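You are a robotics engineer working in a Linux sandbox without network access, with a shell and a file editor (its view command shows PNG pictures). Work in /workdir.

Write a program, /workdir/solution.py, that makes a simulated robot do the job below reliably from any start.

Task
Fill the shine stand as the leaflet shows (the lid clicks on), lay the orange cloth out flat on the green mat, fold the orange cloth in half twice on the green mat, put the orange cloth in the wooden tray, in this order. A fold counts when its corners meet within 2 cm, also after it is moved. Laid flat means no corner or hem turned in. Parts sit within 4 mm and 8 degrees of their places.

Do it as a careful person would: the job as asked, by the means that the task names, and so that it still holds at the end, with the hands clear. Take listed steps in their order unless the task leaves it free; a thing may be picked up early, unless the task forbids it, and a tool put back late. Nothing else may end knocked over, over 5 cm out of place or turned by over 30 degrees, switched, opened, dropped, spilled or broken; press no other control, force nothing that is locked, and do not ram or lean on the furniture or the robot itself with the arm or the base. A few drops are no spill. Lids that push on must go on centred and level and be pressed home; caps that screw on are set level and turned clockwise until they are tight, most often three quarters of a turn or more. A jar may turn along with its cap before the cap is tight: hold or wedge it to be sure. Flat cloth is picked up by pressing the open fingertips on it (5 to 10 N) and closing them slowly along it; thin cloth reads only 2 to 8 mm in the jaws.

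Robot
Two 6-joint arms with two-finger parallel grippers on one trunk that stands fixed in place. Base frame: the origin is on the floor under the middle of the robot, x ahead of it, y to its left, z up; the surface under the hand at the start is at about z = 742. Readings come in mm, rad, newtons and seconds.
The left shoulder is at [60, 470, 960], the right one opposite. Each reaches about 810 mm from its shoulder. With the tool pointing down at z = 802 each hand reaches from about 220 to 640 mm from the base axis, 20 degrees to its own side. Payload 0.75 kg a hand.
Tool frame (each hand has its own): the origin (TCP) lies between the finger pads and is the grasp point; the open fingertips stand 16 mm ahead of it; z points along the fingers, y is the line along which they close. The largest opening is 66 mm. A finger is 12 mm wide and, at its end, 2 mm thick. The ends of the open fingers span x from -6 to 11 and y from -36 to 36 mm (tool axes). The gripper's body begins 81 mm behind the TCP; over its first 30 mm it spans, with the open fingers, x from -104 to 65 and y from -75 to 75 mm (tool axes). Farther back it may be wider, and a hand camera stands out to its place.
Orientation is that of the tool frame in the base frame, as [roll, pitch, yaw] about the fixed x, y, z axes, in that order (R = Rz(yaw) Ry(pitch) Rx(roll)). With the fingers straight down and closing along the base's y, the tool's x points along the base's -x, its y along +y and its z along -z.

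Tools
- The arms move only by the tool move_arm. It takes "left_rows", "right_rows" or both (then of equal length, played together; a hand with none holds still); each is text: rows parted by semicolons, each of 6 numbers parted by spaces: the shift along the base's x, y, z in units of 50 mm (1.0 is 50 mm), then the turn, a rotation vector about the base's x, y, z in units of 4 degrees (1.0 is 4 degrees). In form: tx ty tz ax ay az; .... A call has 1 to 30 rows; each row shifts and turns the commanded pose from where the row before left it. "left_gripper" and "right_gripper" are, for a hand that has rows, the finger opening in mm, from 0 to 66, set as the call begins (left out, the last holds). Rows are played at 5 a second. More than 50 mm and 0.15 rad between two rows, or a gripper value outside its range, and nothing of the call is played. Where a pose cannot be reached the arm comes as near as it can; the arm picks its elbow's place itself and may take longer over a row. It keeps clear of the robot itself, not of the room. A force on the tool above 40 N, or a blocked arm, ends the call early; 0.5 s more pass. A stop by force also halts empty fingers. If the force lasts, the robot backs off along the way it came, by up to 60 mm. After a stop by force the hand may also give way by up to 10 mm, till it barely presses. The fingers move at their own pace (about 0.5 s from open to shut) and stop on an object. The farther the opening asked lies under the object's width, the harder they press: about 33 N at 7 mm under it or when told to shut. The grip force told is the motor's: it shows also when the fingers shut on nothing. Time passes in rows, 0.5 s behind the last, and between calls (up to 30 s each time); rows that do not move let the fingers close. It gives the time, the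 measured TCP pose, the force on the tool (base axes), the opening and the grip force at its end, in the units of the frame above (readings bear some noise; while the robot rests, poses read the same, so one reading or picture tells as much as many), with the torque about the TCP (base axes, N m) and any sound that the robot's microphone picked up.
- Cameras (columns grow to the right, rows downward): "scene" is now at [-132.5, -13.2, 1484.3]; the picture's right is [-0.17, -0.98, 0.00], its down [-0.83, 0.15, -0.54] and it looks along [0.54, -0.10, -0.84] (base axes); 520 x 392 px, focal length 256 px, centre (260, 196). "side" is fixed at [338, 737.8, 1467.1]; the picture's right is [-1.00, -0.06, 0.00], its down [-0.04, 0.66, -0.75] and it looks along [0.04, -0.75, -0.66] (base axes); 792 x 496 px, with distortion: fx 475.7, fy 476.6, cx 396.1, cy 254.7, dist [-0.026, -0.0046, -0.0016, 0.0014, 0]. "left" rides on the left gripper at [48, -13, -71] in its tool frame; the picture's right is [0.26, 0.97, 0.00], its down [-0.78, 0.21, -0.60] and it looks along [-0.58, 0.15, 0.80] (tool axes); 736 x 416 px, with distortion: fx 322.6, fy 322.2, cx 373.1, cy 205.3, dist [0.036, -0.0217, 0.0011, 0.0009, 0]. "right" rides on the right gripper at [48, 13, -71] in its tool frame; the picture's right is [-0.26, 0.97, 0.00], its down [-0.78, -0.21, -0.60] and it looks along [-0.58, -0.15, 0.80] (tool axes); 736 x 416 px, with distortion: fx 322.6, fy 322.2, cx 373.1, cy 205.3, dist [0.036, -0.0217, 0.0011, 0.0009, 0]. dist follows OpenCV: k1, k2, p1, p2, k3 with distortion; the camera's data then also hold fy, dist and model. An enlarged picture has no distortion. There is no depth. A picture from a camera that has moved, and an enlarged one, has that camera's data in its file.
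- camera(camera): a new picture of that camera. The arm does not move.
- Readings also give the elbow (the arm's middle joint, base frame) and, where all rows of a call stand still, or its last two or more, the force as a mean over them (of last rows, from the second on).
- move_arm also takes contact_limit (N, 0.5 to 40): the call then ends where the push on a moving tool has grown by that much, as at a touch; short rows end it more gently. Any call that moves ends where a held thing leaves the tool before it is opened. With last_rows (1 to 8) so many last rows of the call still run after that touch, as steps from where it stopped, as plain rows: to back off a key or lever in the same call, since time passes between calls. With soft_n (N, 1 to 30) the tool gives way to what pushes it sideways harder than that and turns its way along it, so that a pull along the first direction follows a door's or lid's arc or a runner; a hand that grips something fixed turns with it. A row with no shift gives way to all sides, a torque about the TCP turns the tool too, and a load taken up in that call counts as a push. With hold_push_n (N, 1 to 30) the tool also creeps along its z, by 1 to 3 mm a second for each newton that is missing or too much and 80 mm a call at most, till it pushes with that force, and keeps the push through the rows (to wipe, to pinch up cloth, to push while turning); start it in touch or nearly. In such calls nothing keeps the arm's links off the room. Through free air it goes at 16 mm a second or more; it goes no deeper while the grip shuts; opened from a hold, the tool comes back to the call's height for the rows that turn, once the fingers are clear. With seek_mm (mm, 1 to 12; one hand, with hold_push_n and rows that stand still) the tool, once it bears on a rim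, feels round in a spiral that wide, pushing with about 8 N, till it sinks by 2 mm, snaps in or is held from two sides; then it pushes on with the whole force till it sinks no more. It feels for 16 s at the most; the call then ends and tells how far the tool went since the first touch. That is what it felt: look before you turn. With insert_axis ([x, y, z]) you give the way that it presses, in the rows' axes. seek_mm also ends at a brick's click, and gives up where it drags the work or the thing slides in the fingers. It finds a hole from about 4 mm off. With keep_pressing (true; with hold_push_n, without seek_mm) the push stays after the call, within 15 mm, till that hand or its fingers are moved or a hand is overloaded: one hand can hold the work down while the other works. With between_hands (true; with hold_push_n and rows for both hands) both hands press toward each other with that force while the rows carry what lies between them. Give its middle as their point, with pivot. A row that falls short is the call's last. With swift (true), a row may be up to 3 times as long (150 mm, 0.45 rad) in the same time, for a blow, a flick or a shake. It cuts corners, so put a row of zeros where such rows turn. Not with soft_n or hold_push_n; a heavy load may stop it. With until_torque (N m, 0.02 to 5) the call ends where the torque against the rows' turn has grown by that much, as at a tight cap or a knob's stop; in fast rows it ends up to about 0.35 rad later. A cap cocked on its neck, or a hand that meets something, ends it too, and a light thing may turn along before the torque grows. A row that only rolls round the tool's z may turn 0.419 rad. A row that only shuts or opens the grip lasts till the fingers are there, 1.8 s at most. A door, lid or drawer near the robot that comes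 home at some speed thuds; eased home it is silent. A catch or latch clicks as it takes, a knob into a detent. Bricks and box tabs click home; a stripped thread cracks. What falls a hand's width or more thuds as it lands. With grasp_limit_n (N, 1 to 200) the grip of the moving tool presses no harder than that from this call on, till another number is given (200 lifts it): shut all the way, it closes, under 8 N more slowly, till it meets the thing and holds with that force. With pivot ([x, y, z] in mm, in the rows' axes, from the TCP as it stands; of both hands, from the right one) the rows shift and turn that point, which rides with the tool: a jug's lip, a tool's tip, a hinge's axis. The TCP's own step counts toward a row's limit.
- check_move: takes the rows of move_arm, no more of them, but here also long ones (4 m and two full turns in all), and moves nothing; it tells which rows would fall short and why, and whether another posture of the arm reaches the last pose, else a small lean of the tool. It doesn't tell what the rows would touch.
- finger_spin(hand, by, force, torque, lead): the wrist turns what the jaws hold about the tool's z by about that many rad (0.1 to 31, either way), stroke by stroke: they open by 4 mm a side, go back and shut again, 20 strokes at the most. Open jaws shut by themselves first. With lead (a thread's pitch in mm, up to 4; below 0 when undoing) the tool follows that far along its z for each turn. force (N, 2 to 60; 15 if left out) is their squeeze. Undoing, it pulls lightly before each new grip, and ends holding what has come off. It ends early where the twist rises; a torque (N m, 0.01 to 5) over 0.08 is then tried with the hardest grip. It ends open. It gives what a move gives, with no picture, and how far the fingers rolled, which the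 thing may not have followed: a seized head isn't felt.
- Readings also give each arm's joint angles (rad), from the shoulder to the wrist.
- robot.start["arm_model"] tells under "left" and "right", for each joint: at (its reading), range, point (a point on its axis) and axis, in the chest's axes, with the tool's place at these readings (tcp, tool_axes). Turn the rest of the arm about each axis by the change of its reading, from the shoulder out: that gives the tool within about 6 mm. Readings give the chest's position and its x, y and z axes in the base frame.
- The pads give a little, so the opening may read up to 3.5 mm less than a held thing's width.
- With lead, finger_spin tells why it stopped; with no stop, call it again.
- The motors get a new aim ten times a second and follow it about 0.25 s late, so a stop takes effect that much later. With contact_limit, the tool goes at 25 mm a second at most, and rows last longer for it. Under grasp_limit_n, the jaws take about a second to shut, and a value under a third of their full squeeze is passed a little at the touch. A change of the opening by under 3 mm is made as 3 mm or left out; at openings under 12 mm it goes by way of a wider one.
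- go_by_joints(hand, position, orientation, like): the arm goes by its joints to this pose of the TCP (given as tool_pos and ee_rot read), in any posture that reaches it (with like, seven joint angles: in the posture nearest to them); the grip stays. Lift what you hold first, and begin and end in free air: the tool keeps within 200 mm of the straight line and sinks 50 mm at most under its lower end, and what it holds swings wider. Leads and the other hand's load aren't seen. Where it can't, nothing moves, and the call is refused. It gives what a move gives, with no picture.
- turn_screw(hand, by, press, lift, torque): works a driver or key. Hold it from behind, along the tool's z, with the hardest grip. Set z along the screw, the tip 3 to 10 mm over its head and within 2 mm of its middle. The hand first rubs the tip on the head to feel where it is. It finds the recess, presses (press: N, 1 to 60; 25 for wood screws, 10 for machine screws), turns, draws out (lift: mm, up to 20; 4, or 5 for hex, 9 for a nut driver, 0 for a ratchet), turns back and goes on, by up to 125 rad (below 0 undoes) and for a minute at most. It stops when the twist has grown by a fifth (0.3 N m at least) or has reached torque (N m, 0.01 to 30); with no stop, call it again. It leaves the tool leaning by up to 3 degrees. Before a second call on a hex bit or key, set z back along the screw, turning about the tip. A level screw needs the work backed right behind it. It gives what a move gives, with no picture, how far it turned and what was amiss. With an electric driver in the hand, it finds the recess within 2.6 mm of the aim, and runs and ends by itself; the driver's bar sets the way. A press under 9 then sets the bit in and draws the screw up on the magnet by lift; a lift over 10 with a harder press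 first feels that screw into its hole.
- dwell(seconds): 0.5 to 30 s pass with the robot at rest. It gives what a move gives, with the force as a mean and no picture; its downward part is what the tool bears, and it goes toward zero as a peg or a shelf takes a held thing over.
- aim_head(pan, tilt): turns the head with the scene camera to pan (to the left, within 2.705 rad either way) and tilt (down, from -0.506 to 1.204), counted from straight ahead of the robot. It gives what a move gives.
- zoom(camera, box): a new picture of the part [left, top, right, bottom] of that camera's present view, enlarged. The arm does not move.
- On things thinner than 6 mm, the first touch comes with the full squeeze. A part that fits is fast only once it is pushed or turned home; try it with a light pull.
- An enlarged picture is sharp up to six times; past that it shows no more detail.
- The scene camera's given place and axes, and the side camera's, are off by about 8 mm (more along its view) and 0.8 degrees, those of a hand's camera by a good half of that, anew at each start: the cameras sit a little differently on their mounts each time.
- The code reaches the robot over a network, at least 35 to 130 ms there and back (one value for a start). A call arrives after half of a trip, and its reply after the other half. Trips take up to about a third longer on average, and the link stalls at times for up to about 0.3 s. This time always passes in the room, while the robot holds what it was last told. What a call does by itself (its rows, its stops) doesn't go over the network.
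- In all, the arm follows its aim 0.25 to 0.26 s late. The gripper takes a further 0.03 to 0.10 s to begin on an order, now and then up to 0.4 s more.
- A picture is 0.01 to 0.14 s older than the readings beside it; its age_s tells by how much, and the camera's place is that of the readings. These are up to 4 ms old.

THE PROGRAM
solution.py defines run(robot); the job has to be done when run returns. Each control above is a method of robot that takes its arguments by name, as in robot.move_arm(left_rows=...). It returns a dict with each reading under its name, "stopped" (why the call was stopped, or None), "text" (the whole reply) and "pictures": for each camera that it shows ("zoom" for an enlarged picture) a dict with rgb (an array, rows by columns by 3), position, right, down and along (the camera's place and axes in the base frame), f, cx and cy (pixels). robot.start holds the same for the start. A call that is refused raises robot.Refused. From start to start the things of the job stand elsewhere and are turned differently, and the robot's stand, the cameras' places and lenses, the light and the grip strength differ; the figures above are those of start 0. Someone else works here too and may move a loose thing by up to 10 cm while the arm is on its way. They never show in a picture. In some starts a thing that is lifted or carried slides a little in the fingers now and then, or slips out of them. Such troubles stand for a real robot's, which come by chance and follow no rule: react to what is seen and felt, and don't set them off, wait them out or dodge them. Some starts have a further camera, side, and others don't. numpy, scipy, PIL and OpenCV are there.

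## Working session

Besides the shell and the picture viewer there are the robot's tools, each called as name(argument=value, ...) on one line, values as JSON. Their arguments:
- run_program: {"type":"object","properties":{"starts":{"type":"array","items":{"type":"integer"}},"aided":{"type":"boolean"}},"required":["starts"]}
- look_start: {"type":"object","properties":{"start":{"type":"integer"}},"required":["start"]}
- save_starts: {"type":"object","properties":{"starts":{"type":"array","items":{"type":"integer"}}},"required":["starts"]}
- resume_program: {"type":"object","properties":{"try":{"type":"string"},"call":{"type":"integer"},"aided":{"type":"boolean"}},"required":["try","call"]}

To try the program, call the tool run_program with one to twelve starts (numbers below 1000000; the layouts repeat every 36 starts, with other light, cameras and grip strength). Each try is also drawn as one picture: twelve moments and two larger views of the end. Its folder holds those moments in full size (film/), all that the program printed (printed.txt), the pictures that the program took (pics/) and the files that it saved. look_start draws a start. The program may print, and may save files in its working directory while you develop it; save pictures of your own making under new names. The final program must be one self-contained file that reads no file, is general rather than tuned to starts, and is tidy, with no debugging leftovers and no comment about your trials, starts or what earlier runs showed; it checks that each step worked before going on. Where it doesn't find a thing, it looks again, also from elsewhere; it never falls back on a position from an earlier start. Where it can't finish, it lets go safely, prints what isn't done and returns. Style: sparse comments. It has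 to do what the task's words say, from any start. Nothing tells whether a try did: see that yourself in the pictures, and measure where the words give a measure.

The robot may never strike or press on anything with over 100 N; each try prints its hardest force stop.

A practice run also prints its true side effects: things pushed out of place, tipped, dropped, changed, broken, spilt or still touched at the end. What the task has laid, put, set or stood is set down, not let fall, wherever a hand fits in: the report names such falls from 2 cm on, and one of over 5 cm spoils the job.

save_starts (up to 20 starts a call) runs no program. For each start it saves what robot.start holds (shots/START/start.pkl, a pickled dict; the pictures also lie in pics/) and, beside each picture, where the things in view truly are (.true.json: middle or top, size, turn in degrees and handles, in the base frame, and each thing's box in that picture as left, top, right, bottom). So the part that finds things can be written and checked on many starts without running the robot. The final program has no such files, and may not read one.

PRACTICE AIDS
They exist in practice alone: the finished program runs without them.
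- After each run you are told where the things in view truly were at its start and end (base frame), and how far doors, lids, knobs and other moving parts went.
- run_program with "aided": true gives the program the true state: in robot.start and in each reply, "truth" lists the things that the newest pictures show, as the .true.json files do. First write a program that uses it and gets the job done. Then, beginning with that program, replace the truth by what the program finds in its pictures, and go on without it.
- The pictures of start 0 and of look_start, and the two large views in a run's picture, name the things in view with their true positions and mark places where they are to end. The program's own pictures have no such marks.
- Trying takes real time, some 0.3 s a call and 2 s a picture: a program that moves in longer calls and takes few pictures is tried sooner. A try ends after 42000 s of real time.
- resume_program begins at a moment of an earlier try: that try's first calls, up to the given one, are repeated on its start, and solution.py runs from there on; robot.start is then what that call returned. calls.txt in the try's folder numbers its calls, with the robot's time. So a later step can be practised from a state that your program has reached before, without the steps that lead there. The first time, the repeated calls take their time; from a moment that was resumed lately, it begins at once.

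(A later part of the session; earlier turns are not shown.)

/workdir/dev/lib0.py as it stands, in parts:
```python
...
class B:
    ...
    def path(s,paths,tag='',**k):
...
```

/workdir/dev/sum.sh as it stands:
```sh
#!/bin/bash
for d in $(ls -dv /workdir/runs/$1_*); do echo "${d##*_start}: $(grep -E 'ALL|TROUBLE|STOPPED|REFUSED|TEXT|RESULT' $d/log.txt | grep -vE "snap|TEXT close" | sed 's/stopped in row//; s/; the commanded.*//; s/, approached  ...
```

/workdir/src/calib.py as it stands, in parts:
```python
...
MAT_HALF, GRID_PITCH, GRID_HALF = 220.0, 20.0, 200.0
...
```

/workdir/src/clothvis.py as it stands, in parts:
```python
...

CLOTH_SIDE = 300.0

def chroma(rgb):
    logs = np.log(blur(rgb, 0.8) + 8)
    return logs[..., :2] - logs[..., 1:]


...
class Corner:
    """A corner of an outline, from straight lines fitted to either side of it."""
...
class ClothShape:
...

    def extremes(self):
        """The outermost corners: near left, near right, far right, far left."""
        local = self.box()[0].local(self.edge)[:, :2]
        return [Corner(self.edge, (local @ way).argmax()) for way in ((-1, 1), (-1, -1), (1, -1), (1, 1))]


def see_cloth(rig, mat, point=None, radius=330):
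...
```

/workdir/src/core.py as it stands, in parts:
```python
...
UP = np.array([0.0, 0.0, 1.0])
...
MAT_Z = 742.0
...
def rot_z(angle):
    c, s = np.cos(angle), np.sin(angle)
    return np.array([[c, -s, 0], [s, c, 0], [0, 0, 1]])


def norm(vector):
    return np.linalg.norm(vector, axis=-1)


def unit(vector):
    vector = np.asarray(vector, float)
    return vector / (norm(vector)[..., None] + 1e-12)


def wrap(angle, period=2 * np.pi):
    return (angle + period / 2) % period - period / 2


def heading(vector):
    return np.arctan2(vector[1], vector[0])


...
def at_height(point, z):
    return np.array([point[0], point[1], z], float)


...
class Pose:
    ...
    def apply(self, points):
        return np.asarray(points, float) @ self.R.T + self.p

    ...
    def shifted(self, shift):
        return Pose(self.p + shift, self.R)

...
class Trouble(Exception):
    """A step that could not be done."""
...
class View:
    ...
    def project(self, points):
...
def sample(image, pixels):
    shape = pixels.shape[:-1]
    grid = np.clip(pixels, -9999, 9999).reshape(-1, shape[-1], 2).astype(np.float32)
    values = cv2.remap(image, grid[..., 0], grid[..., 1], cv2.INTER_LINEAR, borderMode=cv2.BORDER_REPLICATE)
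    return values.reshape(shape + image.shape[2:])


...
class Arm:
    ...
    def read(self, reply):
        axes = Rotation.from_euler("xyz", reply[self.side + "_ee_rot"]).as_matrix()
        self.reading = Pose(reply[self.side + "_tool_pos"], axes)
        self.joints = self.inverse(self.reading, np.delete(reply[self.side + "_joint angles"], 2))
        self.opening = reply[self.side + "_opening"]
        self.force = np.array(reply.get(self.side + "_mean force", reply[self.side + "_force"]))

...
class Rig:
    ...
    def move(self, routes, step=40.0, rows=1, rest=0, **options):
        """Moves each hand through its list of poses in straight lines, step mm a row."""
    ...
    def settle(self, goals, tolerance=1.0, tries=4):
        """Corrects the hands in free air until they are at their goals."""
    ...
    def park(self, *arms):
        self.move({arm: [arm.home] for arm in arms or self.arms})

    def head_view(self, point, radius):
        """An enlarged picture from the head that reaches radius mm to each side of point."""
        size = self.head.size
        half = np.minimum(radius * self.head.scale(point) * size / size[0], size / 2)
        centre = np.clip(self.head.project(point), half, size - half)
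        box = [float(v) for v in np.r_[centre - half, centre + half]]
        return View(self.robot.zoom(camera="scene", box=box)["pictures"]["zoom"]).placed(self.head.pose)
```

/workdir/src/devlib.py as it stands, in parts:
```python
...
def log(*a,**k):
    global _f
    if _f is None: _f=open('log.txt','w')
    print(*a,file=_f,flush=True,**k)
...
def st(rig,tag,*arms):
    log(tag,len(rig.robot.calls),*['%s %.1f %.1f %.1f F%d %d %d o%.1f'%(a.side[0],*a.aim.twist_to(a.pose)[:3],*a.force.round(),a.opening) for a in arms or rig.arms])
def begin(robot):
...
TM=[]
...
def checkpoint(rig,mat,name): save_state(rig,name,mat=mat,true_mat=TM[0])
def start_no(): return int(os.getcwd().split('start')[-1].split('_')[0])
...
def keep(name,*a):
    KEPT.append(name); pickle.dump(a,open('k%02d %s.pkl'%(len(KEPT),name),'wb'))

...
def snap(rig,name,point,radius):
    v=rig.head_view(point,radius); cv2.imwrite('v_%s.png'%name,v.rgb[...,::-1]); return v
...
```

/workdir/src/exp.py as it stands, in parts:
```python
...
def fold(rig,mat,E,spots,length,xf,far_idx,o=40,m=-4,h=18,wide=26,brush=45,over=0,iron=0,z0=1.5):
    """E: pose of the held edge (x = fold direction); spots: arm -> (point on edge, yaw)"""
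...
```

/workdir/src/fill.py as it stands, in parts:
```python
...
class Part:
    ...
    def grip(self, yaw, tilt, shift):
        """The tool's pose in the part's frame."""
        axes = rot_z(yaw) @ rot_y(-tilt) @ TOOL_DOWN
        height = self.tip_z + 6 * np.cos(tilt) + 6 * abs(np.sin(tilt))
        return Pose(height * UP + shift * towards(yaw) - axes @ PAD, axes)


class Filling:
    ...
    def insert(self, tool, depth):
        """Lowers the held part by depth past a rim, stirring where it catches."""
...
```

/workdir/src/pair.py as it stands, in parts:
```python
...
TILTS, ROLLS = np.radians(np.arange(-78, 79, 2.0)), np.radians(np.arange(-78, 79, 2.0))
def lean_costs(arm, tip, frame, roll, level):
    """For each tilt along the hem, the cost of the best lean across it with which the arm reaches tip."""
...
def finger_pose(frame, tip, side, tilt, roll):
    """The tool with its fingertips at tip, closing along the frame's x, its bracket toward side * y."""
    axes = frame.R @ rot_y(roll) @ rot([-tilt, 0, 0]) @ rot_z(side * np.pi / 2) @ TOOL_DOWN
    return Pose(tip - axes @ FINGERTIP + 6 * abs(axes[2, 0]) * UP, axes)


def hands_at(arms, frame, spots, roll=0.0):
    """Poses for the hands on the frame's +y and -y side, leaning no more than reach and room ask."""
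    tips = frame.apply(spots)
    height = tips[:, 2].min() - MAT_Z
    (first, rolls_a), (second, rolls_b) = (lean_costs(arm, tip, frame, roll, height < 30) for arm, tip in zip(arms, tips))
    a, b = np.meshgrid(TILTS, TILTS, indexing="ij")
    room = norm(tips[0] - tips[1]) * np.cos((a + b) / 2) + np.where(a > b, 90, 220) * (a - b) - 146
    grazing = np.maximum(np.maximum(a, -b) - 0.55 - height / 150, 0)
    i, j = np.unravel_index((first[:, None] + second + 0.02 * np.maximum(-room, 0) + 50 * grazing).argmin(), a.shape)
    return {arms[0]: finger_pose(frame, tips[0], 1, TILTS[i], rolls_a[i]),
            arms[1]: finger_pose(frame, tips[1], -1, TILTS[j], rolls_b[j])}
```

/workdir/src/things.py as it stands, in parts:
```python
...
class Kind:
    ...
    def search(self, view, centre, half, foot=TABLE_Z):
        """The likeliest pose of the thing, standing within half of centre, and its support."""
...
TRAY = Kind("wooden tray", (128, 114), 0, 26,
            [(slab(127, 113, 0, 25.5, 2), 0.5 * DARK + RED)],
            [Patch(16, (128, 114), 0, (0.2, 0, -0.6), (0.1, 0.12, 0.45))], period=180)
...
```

```bash
cd /workdir && cat > src/cloth.py <<'EOF'
from devlib import *
from calib import *
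from clothvis import *
from things import *
from pair import *

# ---------------------------------------------------------------- handling the cloth

BITE, INSET = 36.0, 16.0  # how much cloth a pinch takes up, and how far from a corner it is made
ONE_LAYER, TWO_LAYERS = 1.2, 3.5  # least jaw readings
P = dict(dy=-16, turn=-1, over=3, roll1=35, near=20, far=20, over2=-10, dy2=0, roll2=30, bite2=36, z2=6, turn2=0, depth=352)  # DEV


class Mishap(Trouble):
    """Something that a new attempt may put right."""


def hem_frame(a, b):
    """The frame between two points, with a on its +y side."""
    return Pose(at_height((a + b) / 2, MAT_Z), rot_z(heading(a - b) - np.pi / 2))


class Hem:
    """An edge of the cloth between the two hands; the x of its frames points into the cloth."""

    def __init__(self, rig, arms, span):
        self.rig, self.arms, self.span = rig, arms, span

    def at(self, frame, x, z, roll=0.0, wider=0.0):
        half = (self.span + wider) / 2
        return hands_at(self.arms, frame, [[x, half, z], [x, -half, z]], np.radians(roll))

    def go(self, *stations, **options):
        if not self.rig.move({arm: [station[arm] for station in stations] for arm in self.arms}, **options):
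            raise Mishap("a move with the cloth was cut short")

    def carry(self, frame, *places, **options):
        self.go(*(self.at(frame, *place) for place in places), **options)
        if min(arm.opening for arm in self.arms) < ONE_LAYER:
            raise Mishap("the cloth slipped out of the fingers")

    def trail(self, frame, hang, until):
        """Brushes the hanging end along the mat, so that it cannot tuck under, and lays the cloth after it."""
        self.carry(frame, (-85, hang + 40), step=30, rest=5)
        self.carry(frame, (-85, hang + 24), (33, hang - 25), (until + 8, hang - until + until / 14), step=25, rest=2)

    def fold_over(self, frame, half, roll, height):
        """Brings the hem back to the frame's origin and lets it unfurl there."""
        radius = half - 40
        self.carry(frame, (BITE + 0.62 * radius, 0.8 * radius), (BITE + 0.32 * radius, 0.56 * radius, roll / 2),
                   (BITE + 0.1 * radius, 0.3 * radius + 4, roll), step=18)
        last = (BITE - 8, height + 1 + 22 * np.sin(np.radians(roll)), roll)
        self.carry(frame, last, step=8)
        st(self.rig, 'over')  # DEV
        self.go(self.at(frame, *last), grip=44)
        self.go({arm: arm.aim.shifted(-35 * arm.aim.R[:, 2]) for arm in self.arms}, step=12)
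        self.leave(frame, 40)

    def leave(self, frame, x):
        self.go(self.at(frame, x, 70), self.at(frame, x, 150, wider=60), step=25)
        self.rig.park()


class Folding:
    def __init__(self, rig, mat):
        self.rig, self.mat = rig, mat
        self.left, self.right = rig.arms

    def see(self, point=None, radius=330):
        return see_cloth(self.rig, self.mat, point, radius)

    def pinch(self, shape, grips, least, force=7.0):
        """Pinches the cloth, unless it has been moved, and lifts it a little."""
        rig = self.rig

        def to(rise, **options):
            return rig.move({arm: [grip.shifted(rise * UP)] for arm, grip in grips.items()}, **options)

        if not to(16):
            raise Mishap("the way to the cloth was blocked")
        rig.settle({arm: grip.shifted(14 * UP) for arm, grip in grips.items()}, 2.0, 2)
        if not shape.still_in(rig.head_view(shape.centre, 260), self.mat):
            raise Mishap("the cloth was moved")
        done = (to(0, step=5, free=False) and to(0, rows=2, push=-force * UP)
                and to(0, rows=2, push=-force * UP, grip=0, grasp_limit_n=200) and to(33, step=15))
        st(rig, 'lift', *grips)  # DEV
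        if not done or min(arm.opening for arm in grips) < least:
            raise Mishap("the pinch missed")

    def take_hem(self, shape, arms, a, b, least, bite=BITE, z=1.5, roll=0.0):
        """Pinches across the edge at a and b, with one finger of each hand beside the cloth."""
        frame, hem, x = hem_frame(a, b), Hem(self.rig, arms, norm(a - b)), bite / 2 - 2
        hem.go(hem.at(frame, x, 150, wider=60), hem.at(frame, x, 70, wider=10), grip=bite + 4)
        self.pinch(shape, hem.at(frame, x, z, roll), least)
        hem.span -= 3
        return frame, hem

    def spread(self, shape):
        """Lifts the cloth by its two near corners and lays it down from the far end."""
        rig, mat = self.rig, self.mat
        corners = [corner for corner in shape.corners if corner.angle < 2 and corner.bluntness < 5]
        pairs = [(a, b) for a in corners for b in corners if 230 < (b.index - a.index) % len(shape.edge) < 340]
        pair = min(pairs, key=lambda pair: pair[0].p[0] + pair[1].p[0] - pair[0].p[1] + pair[1].p[1])
        grips = {}
        for arm, corner, side in zip(rig.arms, pair, (1, -1)):
            frame = Pose(corner.p, rot_z(corner.inward + side * np.pi / 4))
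            grips[arm] = hand_at(arm, frame, [BITE / 2 - 2, -side * INSET, 1.5], side)
        rig.move({arm: [grip.shifted(110 * UP)] for arm, grip in grips.items()}, grip=BITE + 4)
        self.pinch(shape, grips, ONE_LAYER)
        hem = Hem(rig, rig.arms, CLOTH_WIDTH - 2 * INSET - 4)
        frame = mat @ Pose([max(-222, 237 - mat.p[0]), np.clip(-160 - mat.p[1], -60, 48), 0])
        start = frame @ Pose([0, 12, 0])
        aside = start.local(self.left.shoulder) - [0, hem.span / 2, 0]
        far = min(392, aside[0] + np.sqrt(794 ** 2 - aside[1] ** 2))
        hem.carry(start, (170, 200), (230, 350), (far, 346), step=30, rest=7)
        hem.go(hem.at(start, far, 329), hem.at(start, far - 60, 274), hem.at(frame, 66, 40), step=25)
        hem.carry(frame, (41, 12), step=20)
        hem.carry(frame, (BITE, 1.5), rows=2, free=False)
        hem.go(hem.at(frame, BITE, 1.5), push=-3 * UP)
        hem.go(hem.at(frame, 12, 1.5), grip=44, rows=2, push=-3 * UP)
        hem.leave(frame, 12)
        return self.see()

    def fold_once(self, shape):
        """Lifts the near hem, lays the far one down in front, and brings the near one back onto it."""
        left, right = (corner.p for corner in shape.extremes()[:2])
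        inset = INSET * unit(left - right)
        frame, hem = self.take_hem(shape, self.rig.arms, left - inset, right + inset, ONE_LAYER)
        hem.carry(frame, (110, 170), (130, 300), (120, 352), step=30)
        place = Pose([388, min(-180, self.mat.p[1] - 5), MAT_Z], self.mat.R)
        hem.trail(place, CLOTH_LENGTH - BITE, CLOTH_LENGTH / 2)
        laid = self.see(place.p, 200)
        ends = [laid.corner_toward(place, (-1, side)).p for side in (1, -1)]
        note(self, 'lay1', laid, place, ends)  # DEV
        hem.fold_over(hem_frame(*ends) @ Pose([-P['over'], P['dy'], 0], rot_z(np.radians(P['turn']))), CLOTH_LENGTH / 2, P['roll1'], 3)
        return self.see(place.apply([40, 0, 0]), 200)

    def fold_again(self, shape):
        """The same across, with both layers of the left end."""
        corners = [corner.p for corner in shape.extremes()]
        spine = hem_frame(corners[3], corners[2])
        depth = -spine.local(corners[0])[0]
        shorter = np.clip(P['depth'] - depth, depth - 20, depth)
        a, b = (shape.edge_at(spine, x) for x in (-P['far'], P['near'] - shorter))
        log('depth %.0f' % depth, 'true', spine.local(true_corners(self))[[0, 3], 0])  # DEV
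        frame, hem = self.take_hem(shape, (self.right, self.left), a, b, TWO_LAYERS, P['bite2'], 2.5, -5)
        hem.carry(frame, (80, 140), (100, 250), (100, 300), step=25)
        place = Pose([388, min(10, self.mat.p[1] + 190), MAT_Z], rot_z(np.radians(-110))) @ Pose([45, 87, 0])
        hang, half = CLOTH_WIDTH - P['bite2'], CLOTH_WIDTH / 2
        hem.trail(place, hang, half - 45)
        laid = self.see(place.apply([-20, -60, 0]), 150)
        end = laid.corner_toward(place, (-1, -1)).p
        note(self, 'lay2', laid, place, [end])  # DEV
        hem.carry(place, (half + 8, hang - half + 12), step=25)
        near = place.local(laid.edge[norm(laid.edge - end) < 30]).min(0)
        held = frame.local(shape.edge[norm(shape.edge - corners[0]) < 30]).min(0)
        goal = place @ Pose([near[0] - P['over2'], near[1] + P['dy2'], 0], rot_z(np.radians(P['turn2']))) @ Pose([0, -held[1], 0])
        hem.fold_over(goal, half, P['roll2'], P['z2'])
        self.goal = place @ Pose(at_height(near, 0))  # DEV
        return self.see(goal.apply([70, 0, 0]), 140)

    def find_tray(self):
        for radius in (260, 420):
            middle = self.mat.apply([0, -350, 0])
            pose, support = TRAY.search(self.rig.head_view(middle, radius), middle, (radius, radius))
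            log('tray', round(support, 2), pose and self.mat.local(pose.p))  # DEV
            if support > TRAY.enough:
                return Pose(pose.p + 5 * UP, rot_z(np.pi / 2 + wrap(pose.yaw, np.pi)))
        raise Trouble("the wooden tray was not found")

    def stow(self, shape):
        """Draws the folded cloth into the tray by the middle of its last fold."""
        rig, arm = self.rig, self.right
        tray = self.find_tray()
        box = shape.box()[0]
        spine = Pose(shape.edge_at(box @ Pose(np.zeros(3), rot_z(np.pi)), 0), box.R @ rot_z(np.pi / 2))

        def at(frame, x, z, roll=0.0):
            return finger_pose(frame, frame.apply([x, 0, z]), -1, 0, np.radians(roll))

        rig.move({arm: [at(spine, 11, 120), at(spine, 11, 50, -8)]}, grip=30)
        self.pinch(shape, {arm: at(spine, 11, 4, -8)}, TWO_LAYERS, 4)
        rig.move({arm: [at(spine, -25, 48), at(tray, 165, 48), at(tray, 90, 48), at(tray, 0, 40), at(tray, -62, 22, 15),
                        at(tray, -68, 14, 30)]}, step=15)
        rig.move({arm: [arm.aim]}, grip=30)
        rig.move({arm: [arm.aim.shifted(-80 * arm.aim.R[:, 2])]}, step=15)
        rig.park(arm)
        snap(rig, 'tray', tray.p, 170)  # DEV
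EOF
python3 - <<'EOF'
import re
p='/workdir/src/clothvis.py'; s=open(p).read()
s=s.replace("CLOTH_SIDE = 300.0","CLOTH_WIDTH, CLOTH_LENGTH = 290.0, 350.0")
s=s.replace('''    def extremes(self):
        """The outermost corners: near left, near right, far right, far left."""
        local = self.box()[0].local(self.edge)[:, :2]
        return [Corner(self.edge, (local @ way).argmax()) for way in ((-1, 1), (-1, -1), (1, -1), (1, 1))]
''','''    def corner_toward(self, frame, way):
        return Corner(self.edge, (frame.local(self.edge)[:, :2] @ way).argmax())

    def extremes(self):
        """The outermost corners: near left, near right, far right, far left."""
        return [self.corner_toward(self.box()[0], way) for way in ((-1, 1), (-1, -1), (1, -1), (1, 1))]

    def edge_at(self, frame, x):
        """The outline's point at x on the frame's +y side."""
        local = frame.local(self.edge)
        return at_height(frame.apply([x, (local[:, 1] - 9 * np.maximum(np.abs(local[:, 0] - x) - 5, 0)).max(), 0]), MAT_Z)

    def still_in(self, view, mat):
        """Whether a new picture, in which the arms may hide much, has the outline in the same place."""
        outward = np.cross(unit(np.roll(self.edge, -6, 0) - np.roll(self.edge, 6, 0)), UP)
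        points = np.array([self.edge - 4 * outward, self.edge + 4 * outward])
        points = points[:, np.abs(mat.local(points[1])[:, :2]).max(1) < MAT_HALF - 3]
        red = sample(chroma(view.rgb), view.project(points))[..., 0] * [[1], [-1]]
        log('still', (red > 0.25).sum(), (red < -0.25).sum())  # DEV
        return (red < -0.25).sum() < 25 + 0.05 * (red > 0.25).sum()
''')
open(p,'w').write(s)
p='/workdir/src/pair.py'; s=open(p).read()
s=s.replace('''def hands_at(''','''def hand_at(arm, frame, spot, side, roll=0.0):
    tip = frame.apply(spot)
    costs, rolls = lean_costs(arm, tip, frame, roll, tip[2] < MAT_Z + 30)
    return finger_pose(frame, tip, side, TILTS[costs.argmin()], rolls[costs.argmin()])


def hands_at(''')
open(p,'w').write(s)
open('/workdir/src/devlib.py','a').write('''
def true_corners(f): return f.mat.apply(np.array(f.rig.robot.truth['orange cloth']['own_corners'])-TM[0])
def I(v): return str(np.round(v).astype(int).tolist()).replace(' ','')
def note(f,name,shape,F,pts=()):
    cv2.imwrite('v_%s.png'%name,shape.view.rgb[...,::-1]); c=true_corners(f); keep(name,shape.view,f.mat,F,c)
    log('NOTE',name,'FL,FR,NR,NL',I(F.local(c)),'seen',I(F.local(pts)[:,:2]) if len(pts) else '')
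''')
EOF
cat > solution.py <<'EOF'
import sys; sys.path.insert(0,'/workdir/src')
from cloth import *
def again(f,step,s):
    for k in range(3):
        try: return step(s)
        except Mishap as e:
            log('TROUBLE',step.__name__,e)
            if 'pinch' not in str(e) and 'moved' not in str(e): raise
            f.rig.move({a:[a.aim.shifted(-UP*15*(a.opening<15))] for a in f.rig.arms},step=10)
            f.rig.move({a:[a.aim.shifted(UP*110)] for a in f.rig.arms},grip=40,step=15); f.rig.park(); s=f.see()
    raise Trouble('gave up')
def run(robot):
    rig,mat=begin(robot); n=start_no(); f=Folding(rig,mat)
    P.update({2:dict(dy=-12),3:dict(dy=-20),4:dict(dy=-24,turn=0),6:dict(dy=-20),9:dict(dy=-16,bite2=42),11:dict(dy=-20,bite2=42)}.get(n,{}))
    try:
        s=again(f,f.spread,f.see()); note(f,'flat',s,mat); log('RESULT flat',rig.robot.truth['orange cloth']['lies_open']); checkpoint(rig,mat,'flat')
        s=again(f,f.fold_once,s); note(f,'fold1',s,mat); log('RESULT f1',spread(true_corners(f),1)); checkpoint(rig,mat,'fold1')
        s=again(f,f.fold_again,s); note(f,'fold2',s,f.goal); log('RESULT f2',spread(true_corners(f),2),I(f.goal.local(true_corners(f)))); checkpoint(rig,mat,'fold2')
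        again(f,f.stow,s); log('RESULT tray',spread(true_corners(f),2))
    except Trouble as e: log('TROUBLE',e)
EOF
python3 -c "
import sys; sys.path.insert(0,'/workdir'); import solution"
```

```text
(no output)
```

run_program(starts=[1,2,3,4,6,8,9,11,12,16], aided=true)

```text
start 1: the program ran to its end; ended at 158 s after 87 calls; force stops 0; side effects: none; picture: runs/036_start1/film.png
truly, at the start (base frame, mm): small wax tin middle [241.0, 160.0, 754.0], turned 138.0 degrees; white lotion bottle middle [260.0, 334.0, 775.0], turned 57.0 degrees; red shine brush middle [347.0, 161.0, 756.0], turned 128.0 degrees; dauber middle [355.0, 330.0, 797.0], turned -90.0 degrees; blue tin lid middle [252.0, 263.0, 745.0], turned 96.0 degrees; orange cloth middle [457.0, -59.0, 753.0], its own corners [[545.0, 43.0, 744.0], [607.0, -102.0, 743.0], [417.0, -199.0, 743.0], [280.0, 29.0, 743.0]], 52% lying open; green mat top [445.0, -100.0, 742.0], turned -90.0 degrees; wooden tray top [415.0, -450.0, 745.0], turned -90.0 degrees; cork filler middle [410.0, 450.0, 762.0], turned 0.0 degrees; steel shank middle [305.0, 450.0, 762.0], turned 0.0 degrees; dark heel lift middle [410.0, 541.0, 763.0], turned -90.0 degrees; steel toe plate middle [516.0, 538.0, 761.0], turned -90.0 degrees; pale heel lift middle [305.0, 541.0, 763.0], turned -90.0 degrees; pale heel lift middle [410.0, 636.0, 763.0], turned -90.0 degrees; ribbed top piece middle [515.0, 636.0, 763.0], turned -90.0 degrees; dark heel lift middle [305.0, 636.0, 763.0], turned -90.0 degrees
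truly, at the end (base frame, mm): small wax tin middle [241.0, 160.0, 754.0], turned 138.0 degrees; white lotion bottle middle [260.0, 334.0, 775.0], turned 57.0 degrees; red shine brush middle [347.0, 161.0, 756.0], turned 128.0 degrees; dauber middle [355.0, 330.0, 797.0], turned -90.0 degrees; blue tin lid middle [252.0, 263.0, 745.0], turned 96.0 degrees; orange cloth middle [415.0, -470.0, 750.0], its own corners [[341.0, -399.0, 753.0], [347.0, -384.0, 748.0], [334.0, -382.0, 754.0], [341.0, -399.0, 755.0]], 27% lying open; green mat top [445.0, -100.0, 742.0], turned -90.0 degrees; wooden tray top [415.0, -450.0, 745.0], turned -90.0 degrees; steel shank middle [305.0, 450.0, 762.0], turned 0.0 degrees; pale heel lift middle [305.0, 541.0, 763.0], turned -90.0 degrees; cork filler middle [410.0, 450.0, 762.0], turned 0.0 degrees; dark heel lift middle [410.0, 541.0, 763.0], turned -90.0 degrees; wooden tray middle [415.0, -450.0, 753.0], turned -90.0 degrees; dark heel lift middle [305.0, 636.0, 763.0], turned -90.0 degrees; pale heel lift middle [410.0, 636.0, 763.0], turned -90.0 degrees; steel toe plate middle [516.0, 538.0, 761.0], turned -90.0 degrees

start 2: the program ran to its end; ended at 186 s after 115 calls; force stops 0; side effects: none; picture: runs/036_start2/film.png
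truly, at the start (base frame, mm): small wax tin middle [346.0, 220.0, 754.0], turned -91.0 degrees; white lotion bottle middle [277.0, 337.0, 775.0], turned 16.0 degrees; red shine brush middle [412.0, 205.0, 755.0], turned -93.0 degrees; dauber middle [405.0, 330.0, 797.0], turned -90.0 degrees; blue tin lid middle [487.0, 374.0, 745.0], turned 3.0 degrees; orange cloth middle [465.0, -57.0, 753.0], its own corners [[538.0, 55.0, 744.0], [622.0, -76.0, 743.0], [438.0, -206.0, 743.0], [276.0, 5.0, 743.0]], 52% lying open; green mat top [495.0, -100.0, 742.0], turned -90.0 degrees; wooden tray top [465.0, -450.0, 745.0], turned -90.0 degrees; steel shank middle [355.0, 450.0, 762.0], turned 0.0 degrees; cork filler middle [460.0, 450.0, 762.0], turned 0.0 degrees
truly, at the end (base frame, mm): small wax tin middle [346.0, 220.0, 754.0], turned -91.0 degrees; white lotion bottle middle [277.0, 337.0, 775.0], turned 16.0 degrees; red shine brush middle [412.0, 205.0, 755.0], turned -93.0 degrees; dauber middle [405.0, 330.0, 797.0], turned -90.0 degrees; blue tin lid middle [487.0, 374.0, 745.0], turned 3.0 degrees; orange cloth middle [435.0, -141.0, 747.0], its own corners [[377.0, -49.0, 745.0], [395.0, -42.0, 744.0], [364.0, -43.0, 751.0], [382.0, -58.0, 750.0]], 29% lying open; green mat top [495.0, -100.0, 742.0], turned -90.0 degrees; wooden tray top [465.0, -450.0, 745.0], turned -90.0 degrees; steel shank middle [355.0, 450.0, 762.0], turned 0.0 degrees; pale heel lift middle [355.0, 541.0, 763.0], turned -90.0 degrees; cork filler middle [460.0, 450.0, 762.0], turned 0.0 degrees; dark heel lift middle [355.0, 636.0, 763.0], turned -90.0 degrees; dark heel lift middle [460.0, 541.0, 763.0], turned -90.0 degrees; wooden tray middle [465.0, -450.0, 753.0], turned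 -90.0 degrees; pale heel lift middle [460.0, 636.0, 763.0], turned -90.0 degrees; steel toe plate middle [566.0, 538.0, 761.0], turned -90.0 degrees

start 3: the program ran to its end; ended at 149 s after 81 calls; force stops 0; side effects: none; picture: runs/036_start3/film.png
truly, at the start (base frame, mm): small wax tin middle [305.0, 183.0, 754.0], turned 148.0 degrees; white lotion bottle middle [502.0, 366.0, 775.0], turned 154.0 degrees; red shine brush middle [406.0, 233.0, 755.0], turned -81.0 degrees; dauber middle [405.0, 330.0, 797.0], turned -90.0 degrees; blue tin lid middle [332.0, 305.0, 745.0], turned -2.0 degrees; orange cloth middle [461.0, -102.0, 753.0], its own corners [[550.0, -2.0, 744.0], [613.0, -147.0, 743.0], [410.0, -242.0, 743.0], [287.0, -8.0, 743.0]], 52% lying open; green mat top [495.0, -100.0, 742.0], turned -90.0 degrees; wooden tray top [465.0, -450.0, 745.0], turned -90.0 degrees; steel shank middle [355.0, 450.0, 762.0], turned 0.0 degrees; cork filler middle [460.0, 450.0, 762.0], turned 0.0 degrees; pale heel lift middle [355.0, 541.0, 763.0], turned -90.0 degrees; dark heel lift middle [460.0, 541.0, 763.0], turned -90.0 degrees
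truly, at the end (base frame, mm): small wax tin middle [305.0, 183.0, 754.0], turned 148.0 degrees; white lotion bottle middle [502.0, 366.0, 775.0], turned 154.0 degrees; red shine brush middle [406.0, 233.0, 755.0], turned -81.0 degrees; dauber middle [405.0, 330.0, 797.0], turned -90.0 degrees; blue tin lid middle [332.0, 305.0, 745.0], turned -2.0 degrees; orange cloth middle [412.0, -111.0, 745.0], its own corners [[342.0, 46.0, 746.0], [321.0, -244.0, 743.0], [312.0, -246.0, 743.0], [342.0, 40.0, 754.0]], 51% lying open; green mat top [495.0, -100.0, 742.0], turned -90.0 degrees; wooden tray top [465.0, -450.0, 745.0], turned -90.0 degrees; steel shank middle [355.0, 450.0, 762.0], turned 0.0 degrees; pale heel lift middle [355.0, 541.0, 763.0], turned -90.0 degrees; dark heel lift middle [355.0, 636.0, 763.0], turned -90.0 degrees; cork filler middle [460.0, 450.0, 762.0], turned 0.0 degrees; dark heel lift middle [460.0, 541.0, 763.0], turned -90.0 degrees; wooden tray middle [465.0, -450.0, 753.0], turned -90.0 degrees; pale heel lift middle [460.0, 636.0, 763.0], turned -90.0 degrees; steel toe plate middle [566.0, 538.0, 761.0], turned -90.0 degrees

start 4: the program ran to its end; ended at 150 s after 81 calls; force stops 0; side effects: none; picture: runs/036_start4/film.png
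truly, at the start (base frame, mm): small wax tin middle [480.0, 358.0, 754.0], turned 55.0 degrees; white lotion bottle middle [297.0, 305.0, 775.0], turned -129.0 degrees; red shine brush middle [370.0, 193.0, 755.0], turned 87.0 degrees; dauber middle [405.0, 330.0, 797.0], turned -90.0 degrees; blue tin lid middle [298.0, 380.0, 745.0], turned 7.0 degrees; orange cloth middle [519.0, -73.0, 753.0], its own corners [[587.0, 42.0, 745.0], [676.0, -89.0, 743.0], [500.0, -219.0, 743.0], [331.0, -14.0, 743.0]], 52% lying open; green mat top [495.0, -100.0, 742.0], turned -90.0 degrees; wooden tray top [465.0, -450.0, 745.0], turned -90.0 degrees; cork filler middle [460.0, 450.0, 762.0], turned 0.0 degrees; steel shank middle [355.0, 450.0, 762.0], turned 0.0 degrees; dark heel lift middle [460.0, 541.0, 763.0], turned -90.0 degrees; pale heel lift middle [355.0, 541.0, 763.0], turned -90.0 degrees; steel toe plate middle [566.0, 538.0, 761.0], turned -90.0 degrees
truly, at the end (base frame, mm): small wax tin middle [480.0, 358.0, 754.0], turned 55.0 degrees; white lotion bottle middle [297.0, 305.0, 775.0], turned -129.0 degrees; red shine brush middle [370.0, 193.0, 755.0], turned 87.0 degrees; dauber middle [405.0, 330.0, 797.0], turned -90.0 degrees; blue tin lid middle [298.0, 380.0, 745.0], turned 7.0 degrees; orange cloth middle [413.0, -109.0, 744.0], its own corners [[348.0, 47.0, 743.0], [326.0, -242.0, 743.0], [317.0, -245.0, 743.0], [337.0, 46.0, 743.0]], 53% lying open; green mat top [495.0, -100.0, 742.0], turned -90.0 degrees; wooden tray top [465.0, -450.0, 745.0], turned -90.0 degrees; steel shank middle [355.0, 450.0, 762.0], turned 0.0 degrees; pale heel lift middle [355.0, 541.0, 763.0], turned -90.0 degrees; dark heel lift middle [355.0, 636.0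, 763.0], turned -90.0 degrees; cork filler middle [460.0, 450.0, 762.0], turned 0.0 degrees; dark heel lift middle [460.0, 541.0, 763.0], turned -90.0 degrees; wooden tray middle [465.0, -450.0, 753.0], turned -90.0 degrees; pale heel lift middle [460.0, 636.0, 763.0], turned -90.0 degrees; steel toe plate middle [566.0, 538.0, 761.0], turned -90.0 degrees

start 6: the program ran to its end; ended at 145 s after 79 calls; force stops 0; side effects: none; picture: runs/036_start6/film.png
truly, at the start (base frame, mm): small wax tin middle [318.0, 138.0, 756.0], turned -92.0 degrees; white lotion bottle middle [314.0, 367.0, 775.0], turned -25.0 degrees; red shine brush middle [323.0, 255.0, 755.0], turned 140.0 degrees; dauber middle [405.0, 330.0, 797.0], turned -90.0 degrees; blue tin lid middle [543.0, 363.0, 745.0], turned -177.0 degrees; orange cloth middle [486.0, -140.0, 753.0], its own corners [[595.0, -63.0, 744.0], [622.0, -219.0, 743.0], [403.0, -266.0, 743.0], [335.0, -11.0, 743.0]], 52% lying open; green mat top [495.0, -100.0, 742.0], turned -90.0 degrees; wooden tray top [465.0, -450.0, 745.0], turned -90.0 degrees; steel shank middle [355.0, 450.0, 762.0], turned 0.0 degrees; cork filler middle [460.0, 450.0, 762.0], turned 0.0 degrees
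truly, at the end (base frame, mm): small wax tin middle [318.0, 138.0, 756.0], turned -92.0 degrees; white lotion bottle middle [314.0, 367.0, 775.0], turned -25.0 degrees; red shine brush middle [323.0, 255.0, 755.0], turned 140.0 degrees; dauber middle [405.0, 330.0, 797.0], turned -90.0 degrees; blue tin lid middle [543.0, 363.0, 745.0], turned -177.0 degrees; orange cloth middle [424.0, -119.0, 745.0], its own corners [[360.0, 41.0, 745.0], [327.0, -248.0, 743.0], [324.0, -256.0, 744.0], [370.0, 32.0, 752.0]], 51% lying open; green mat top [495.0, -100.0, 742.0], turned -90.0 degrees; wooden tray top [465.0, -450.0, 745.0], turned -90.0 degrees; steel shank middle [355.0, 450.0, 762.0], turned 0.0 degrees; pale heel lift middle [355.0, 541.0, 763.0], turned -90.0 degrees; cork filler middle [460.0, 450.0, 762.0], turned 0.0 degrees; dark heel lift middle [355.0, 636.0, 763.0], turned -90.0 degrees; dark heel lift middle [460.0, 541.0, 763.0], turned -90.0 degrees; wooden tray middle [465.0, -450.0, 753.0], turned -90.0 degrees; pale heel lift middle [460.0, 636.0, 763.0], turned -90.0 degrees; steel toe plate middle [566.0, 538.0, 761.0], turned -90.0 degrees

start 8: the program ran to its end; ended at 147 s after 81 calls; force stops 0; side effects: none; picture: runs/036_start8/film.png
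truly, at the start (base frame, mm): small wax tin middle [295.0, 96.0, 754.0], turned 152.0 degrees; white lotion bottle middle [288.0, 283.0, 775.0], turned -95.0 degrees; red shine brush middle [386.0, 135.0, 755.0], turned 112.0 degrees; dauber middle [405.0, 230.0, 797.0], turned -90.0 degrees; blue tin lid middle [295.0, 210.0, 745.0], turned -87.0 degrees; orange cloth middle [543.0, -167.0, 753.0], its own corners [[643.0, -81.0, 744.0], [688.0, -232.0, 743.0], [471.0, -297.0, 743.0], [381.0, -54.0, 743.0]], 52% lying open; green mat top [495.0, -200.0, 742.0], turned -90.0 degrees; wooden tray top [465.0, -550.0, 745.0], turned -90.0 degrees; steel shank middle [355.0, 350.0, 762.0], turned 0.0 degrees; cork filler middle [460.0, 350.0, 762.0], turned 0.0 degrees; pale heel lift middle [355.0, 441.0, 763.0], turned -90.0 degrees
truly, at the end (base frame, mm): small wax tin middle [295.0, 96.0, 754.0], turned 152.0 degrees; white lotion bottle middle [288.0, 283.0, 775.0], turned -95.0 degrees; red shine brush middle [386.0, 135.0, 755.0], turned 112.0 degrees; dauber middle [405.0, 230.0, 797.0], turned -90.0 degrees; blue tin lid middle [295.0, 210.0, 745.0], turned -87.0 degrees; orange cloth middle [419.0, -132.0, 745.0], its own corners [[375.0, 24.0, 752.0], [318.0, -263.0, 745.0], [288.0, -229.0, 743.0], [377.0, 30.0, 741.0]], 53% lying open; green mat top [495.0, -200.0, 742.0], turned -90.0 degrees; wooden tray top [465.0, -550.0, 745.0], turned -90.0 degrees; pale heel lift middle [355.0, 441.0, 763.0], turned -90.0 degrees; dark heel lift middle [355.0, 536.0, 763.0], turned -90.0 degrees; steel shank middle [355.0, 350.0, 762.0], turned 0.0 degrees; dark heel lift middle [460.0, 441.0, 763.0], turned -90.0 degrees; pale heel lift middle [460.0,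 536.0, 763.0], turned -90.0 degrees; cork filler middle [460.0, 350.0, 762.0], turned 0.0 degrees; wooden tray middle [465.0, -550.0, 753.0], turned -90.0 degrees; steel toe plate middle [566.0, 438.0, 761.0], turned -90.0 degrees

start 9: the program ran to its end; ended at 220 s after 131 calls; force stops 0; side effects: none; picture: runs/036_start9/film.png
truly, at the start (base frame, mm): small wax tin middle [344.0, 170.0, 754.0], turned -172.0 degrees; white lotion bottle middle [506.0, 380.0, 775.0], turned -176.0 degrees; red shine brush middle [409.0, 196.0, 755.0], turned -93.0 degrees; dauber middle [405.0, 330.0, 797.0], turned -90.0 degrees; blue tin lid middle [342.0, 270.0, 745.0], turned 82.0 degrees; orange cloth middle [488.0, -37.0, 753.0], its own corners [[560.0, 77.0, 744.0], [645.0, -59.0, 743.0], [465.0, -181.0, 743.0], [301.0, 25.0, 743.0]], 52% lying open; green mat top [495.0, -100.0, 742.0], turned -90.0 degrees; wooden tray top [465.0, -450.0, 745.0], turned -90.0 degrees; steel shank middle [355.0, 450.0, 762.0], turned 0.0 degrees; wooden tray middle [465.0, -450.0, 753.0], turned -90.0 degrees; cork filler middle [460.0, 450.0, 762.0], turned 0.0 degrees
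truly, at the end (base frame, mm): small wax tin middle [344.0, 170.0, 754.0], turned -172.0 degrees; white lotion bottle middle [506.0, 380.0, 775.0], turned -176.0 degrees; red shine brush middle [409.0, 196.0, 755.0], turned -93.0 degrees; dauber middle [405.0, 330.0, 797.0], turned -90.0 degrees; blue tin lid middle [342.0, 270.0, 745.0], turned 82.0 degrees; orange cloth middle [469.0, -460.0, 749.0], its own corners [[390.0, -391.0, 747.0], [409.0, -369.0, 748.0], [375.0, -375.0, 754.0], [385.0, -402.0, 750.0]], 31% lying open; green mat top [495.0, -100.0, 742.0], turned -90.0 degrees; wooden tray top [465.0, -450.0, 745.0], turned -90.0 degrees; steel shank middle [355.0, 450.0, 762.0], turned 0.0 degrees; pale heel lift middle [355.0, 541.0, 763.0], turned -90.0 degrees; cork filler middle [460.0, 450.0, 762.0], turned 0.0 degrees; dark heel lift middle [355.0, 636.0, 763.0], turned -90.0 degrees; dark heel lift middle [460.0, 541.0, 763.0], turned -90.0 degrees; wooden tray middle [465.0, -450.0, 753.0], turned -90.0 degrees; pale heel lift middle [460.0, 636.0, 763.0], turned -90.0 degrees; steel toe plate middle [566.0, 538.0, 761.0], turned -90.0 degrees

start 11: the program ran to its end; ended at 156 s after 84 calls; force stops 0; side effects: none; picture: runs/036_start11/film.png
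truly, at the start (base frame, mm): small wax tin middle [325.0, 147.0, 754.0], turned -152.0 degrees; white lotion bottle middle [306.0, 364.0, 775.0], turned -131.0 degrees; red shine brush middle [414.0, 207.0, 755.0], turned -83.0 degrees; dauber middle [405.0, 330.0, 797.0], turned -90.0 degrees; blue tin lid middle [334.0, 255.0, 745.0], turned 135.0 degrees; orange cloth middle [540.0, -94.0, 752.0], its own corners [[645.0, -12.0, 744.0], [682.0, -166.0, 743.0], [461.0, -225.0, 743.0], [384.0, 28.0, 743.0]], 53% lying open; green mat top [495.0, -100.0, 742.0], turned -90.0 degrees; wooden tray top [465.0, -450.0, 745.0], turned -90.0 degrees; steel shank middle [355.0, 450.0, 762.0], turned 0.0 degrees; cork filler middle [460.0, 450.0, 762.0], turned 0.0 degrees; pale heel lift middle [355.0, 541.0, 763.0], turned -90.0 degrees; dark heel lift middle [460.0, 541.0, 763.0], turned -90.0 degrees
truly, at the end (base frame, mm): small wax tin middle [325.0, 147.0, 754.0], turned -152.0 degrees; white lotion bottle middle [306.0, 364.0, 775.0], turned -131.0 degrees; red shine brush middle [414.0, 207.0, 755.0], turned -83.0 degrees; dauber middle [405.0, 330.0, 797.0], turned -90.0 degrees; blue tin lid middle [334.0, 255.0, 745.0], turned 135.0 degrees; orange cloth middle [418.0, -123.0, 744.0], its own corners [[362.0, 38.0, 743.0], [329.0, -254.0, 743.0], [315.0, -253.0, 743.0], [369.0, 25.0, 749.0]], 54% lying open; green mat top [495.0, -100.0, 742.0], turned -90.0 degrees; wooden tray top [465.0, -450.0, 745.0], turned -90.0 degrees; steel shank middle [355.0, 450.0, 762.0], turned 0.0 degrees; pale heel lift middle [355.0, 541.0, 763.0], turned -90.0 degrees; cork filler middle [460.0, 450.0, 762.0], turned 0.0 degrees; dark heel lift middle [355.0, 636.0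, 763.0], turned -90.0 degrees; dark heel lift middle [460.0, 541.0, 763.0], turned -90.0 degrees; wooden tray middle [465.0, -450.0, 753.0], turned -90.0 degrees; pale heel lift middle [460.0, 636.0, 763.0], turned -90.0 degrees; steel toe plate middle [566.0, 538.0, 761.0], turned -90.0 degrees

start 12: the program ran to its end; ended at 151 s after 79 calls; force stops 0; side effects: none; picture: runs/036_start12/film.png
truly, at the start (base frame, mm): small wax tin middle [349.0, 92.0, 754.0], turned -71.0 degrees; white lotion bottle middle [372.0, 274.0, 775.0], turned 178.0 degrees; red shine brush middle [445.0, 120.0, 755.0], turned -109.0 degrees; dauber middle [455.0, 230.0, 797.0], turned -90.0 degrees; blue tin lid middle [451.0, 293.0, 745.0], turned 69.0 degrees; orange cloth middle [505.0, -187.0, 753.0], its own corners [[593.0, -87.0, 744.0], [657.0, -232.0, 743.0], [455.0, -328.0, 743.0], [330.0, -96.0, 743.0]], 52% lying open; green mat top [545.0, -200.0, 742.0], turned -90.0 degrees; wooden tray top [515.0, -550.0, 745.0], turned -90.0 degrees; wooden tray middle [515.0, -550.0, 753.0], turned -90.0 degrees; steel shank middle [405.0, 350.0, 762.0], turned 0.0 degrees
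truly, at the end (base frame, mm): small wax tin middle [349.0, 92.0, 754.0], turned -71.0 degrees; white lotion bottle middle [372.0, 274.0, 775.0], turned 178.0 degrees; red shine brush middle [445.0, 120.0, 755.0], turned -109.0 degrees; dauber middle [455.0, 230.0, 797.0], turned -90.0 degrees; blue tin lid middle [451.0, 293.0, 745.0], turned 69.0 degrees; orange cloth middle [434.0, -129.0, 744.0], its own corners [[347.0, 9.0, 746.0], [369.0, -279.0, 743.0], [348.0, -273.0, 743.0], [341.0, 16.0, 747.0]], 53% lying open; green mat top [545.0, -200.0, 742.0], turned -90.0 degrees; wooden tray top [515.0, -550.0, 745.0], turned -90.0 degrees; pale heel lift middle [405.0, 441.0, 763.0], turned -90.0 degrees; dark heel lift middle [405.0, 536.0, 763.0], turned -90.0 degrees; steel shank middle [405.0, 350.0, 762.0], turned 0.0 degrees; dark heel lift middle [510.0, 441.0, 763.0], turned -90.0 degrees; pale heel lift middle [510.0, 536.0, 763.0], turned -90.0 degrees; cork filler middle [510.0, 350.0, 762.0], turned 0.0 degrees; wooden tray middle [515.0, -550.0, 753.0], turned -90.0 degrees; steel toe plate middle [616.0, 438.0, 761.0], turned -90.0 degrees

start 16: the program ran to its end; ended at 169 s after 105 calls; force stops 0; side effects: none; picture: runs/036_start16/film.png
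truly, at the start (base frame, mm): small wax tin middle [370.0, 123.0, 754.0], turned -35.0 degrees; white lotion bottle middle [333.0, 210.0, 775.0], turned 98.0 degrees; red shine brush middle [458.0, 164.0, 755.0], turned -83.0 degrees; dauber middle [455.0, 280.0, 797.0], turned -90.0 degrees; blue tin lid middle [340.0, 331.0, 745.0], turned -174.0 degrees; orange cloth middle [585.0, -178.0, 753.0], its own corners [[694.0, -101.0, 744.0], [722.0, -257.0, 743.0], [508.0, -303.0, 743.0], [433.0, -51.0, 743.0]], 52% lying open; green mat top [545.0, -150.0, 742.0], turned -90.0 degrees; wooden tray top [515.0, -500.0, 745.0], turned -90.0 degrees; steel shank middle [405.0, 400.0, 762.0], turned 0.0 degrees; cork filler middle [510.0, 400.0, 762.0], turned 0.0 degrees
truly, at the end (base frame, mm): small wax tin middle [370.0, 123.0, 754.0], turned -35.0 degrees; white lotion bottle middle [333.0, 210.0, 775.0], turned 98.0 degrees; red shine brush middle [458.0, 164.0, 755.0], turned -83.0 degrees; dauber middle [455.0, 280.0, 797.0], turned -90.0 degrees; blue tin lid middle [340.0, 331.0, 745.0], turned -174.0 degrees; orange cloth middle [513.0, -514.0, 750.0], its own corners [[431.0, -448.0, 748.0], [454.0, -424.0, 749.0], [431.0, -423.0, 747.0], [438.0, -456.0, 754.0]], 29% lying open; green mat top [545.0, -150.0, 742.0], turned -90.0 degrees; wooden tray top [515.0, -500.0, 745.0], turned -90.0 degrees; pale heel lift middle [405.0, 491.0, 763.0], turned -90.0 degrees; steel shank middle [405.0, 400.0, 762.0], turned 0.0 degrees; dark heel lift middle [405.0, 586.0, 763.0], turned -90.0 degrees; dark heel lift middle [510.0, 491.0, 763.0], turned -90.0 degrees; cork filler middle [510.0, 400.0, 762.0], turned 0.0 degrees; pale heel lift middle [510.0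, 586.0, 763.0], turned -90.0 degrees; wooden tray middle [515.0, -500.0, 753.0], turned -90.0 degrees; steel toe plate middle [616.0, 488.0, 761.0], turned -90.0 degrees
```

```bash
cd /workdir && dev/sum.sh 036 100
```

```text
1: RESULT flat 0.99|RESULT f1 xy 14 3d 14 [[0, -9, 2], [-4, -12, 0]]|TROUBLE fold_again the pinch missed|RESULT f2 xy 16 3d 18 [[7,14,13],[2,15,3],[7,0,11],[6,15,15]]|RESULT tray xy 18 3d 18| 
2: RESULT flat 0.98|RESULT f1 xy 13 3d 14 [[6, -8, 2], [-13, -2, 3]]|TROUBLE fold_again the pinch missed|RESULT f2 xy 31 3d 32 [[13,2,3],[5,21,2],[16,-8,8],[12,3,5]]|TROUBLE stow the pinch missed|TROUBLE stow the pinch missed|TROUBLE stow the pinch missed|TROUBLE gave up| 
3: RESULT flat 1.0|RESULT f1 xy 16 3d 16 [[-3, -12, 0], [-2, -15, 0]]|TROUBLE fold_again the pinch missed|TROUBLE fold_again the pinch missed|TROUBLE fold_again the pinch missed|TROUBLE gave up| 
4: RESULT flat 0.99|RESULT f1 xy 22 3d 22 [[-6, -20, 1], [2, -20, 1]]|TROUBLE fold_again the pinch missed|TROUBLE fold_again the pinch missed|TROUBLE fold_again the pinch missed|TROUBLE gave up| 
6: RESULT flat 0.99|RESULT f1 xy 17 3d 17 [[0, -14, 1], [3, -16, 0]]|TROUBLE fold_again the pinch missed|TROUBLE fold_again the pinch missed|TROUBLE fold_again the pinch missed|TROUBLE gave up| 
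8: RESULT flat 0.96|RESULT f1 xy 21 3d 21 [[14, -10, 2], [13, -15, -5]]|TROUBLE fold_again the pinch missed|TROUBLE fold_again the pinch missed|TROUBLE fold_again the pinch missed|TROUBLE gave up| 
9: RESULT flat 1.0|RESULT f1 xy 12 3d 12 [[3, -7, 2], [-3, -11, 0]]|TROUBLE fold_again the pinch missed|TROUBLE fold_again the pinch missed|RESULT f2 xy 40 3d 41 [[12,4,2],[0,29,1],[17,-7,8],[15,2,12]]|TROUBLE stow the pinch missed|TROUBLE stow the pinch missed|RESULT tray xy 41 3d 41| 
11: RESULT flat 0.99|RESULT f1 xy 25 3d 28 [[3, -24, 2], [21, -11, 14]]|TROUBLE fold_again the pinch missed|TROUBLE fold_again the pinch missed|TROUBLE fold_again the pinch missed|TROUBLE gave up| 
12: RESULT flat 0.99|RESULT f1 xy 11 3d 11 [[4, -8, 2], [-8, -6, 2]]|TROUBLE fold_again the pinch missed|TROUBLE fold_again the pinch missed|TROUBLE fold_again the pinch missed|TROUBLE gave up| 
16: RESULT flat 0.98|RESULT f1 xy 10 3d 10 [[5, -5, 2], [-3, -9, 0]]|RESULT f2 xy 26 3d 26 [[17,-4,4],[7,13,3],[17,-11,3],[19,2,8]]|TROUBLE stow the pinch missed|TROUBLE stow the pinch missed|RESULT tray xy 36 3d 36| 
```

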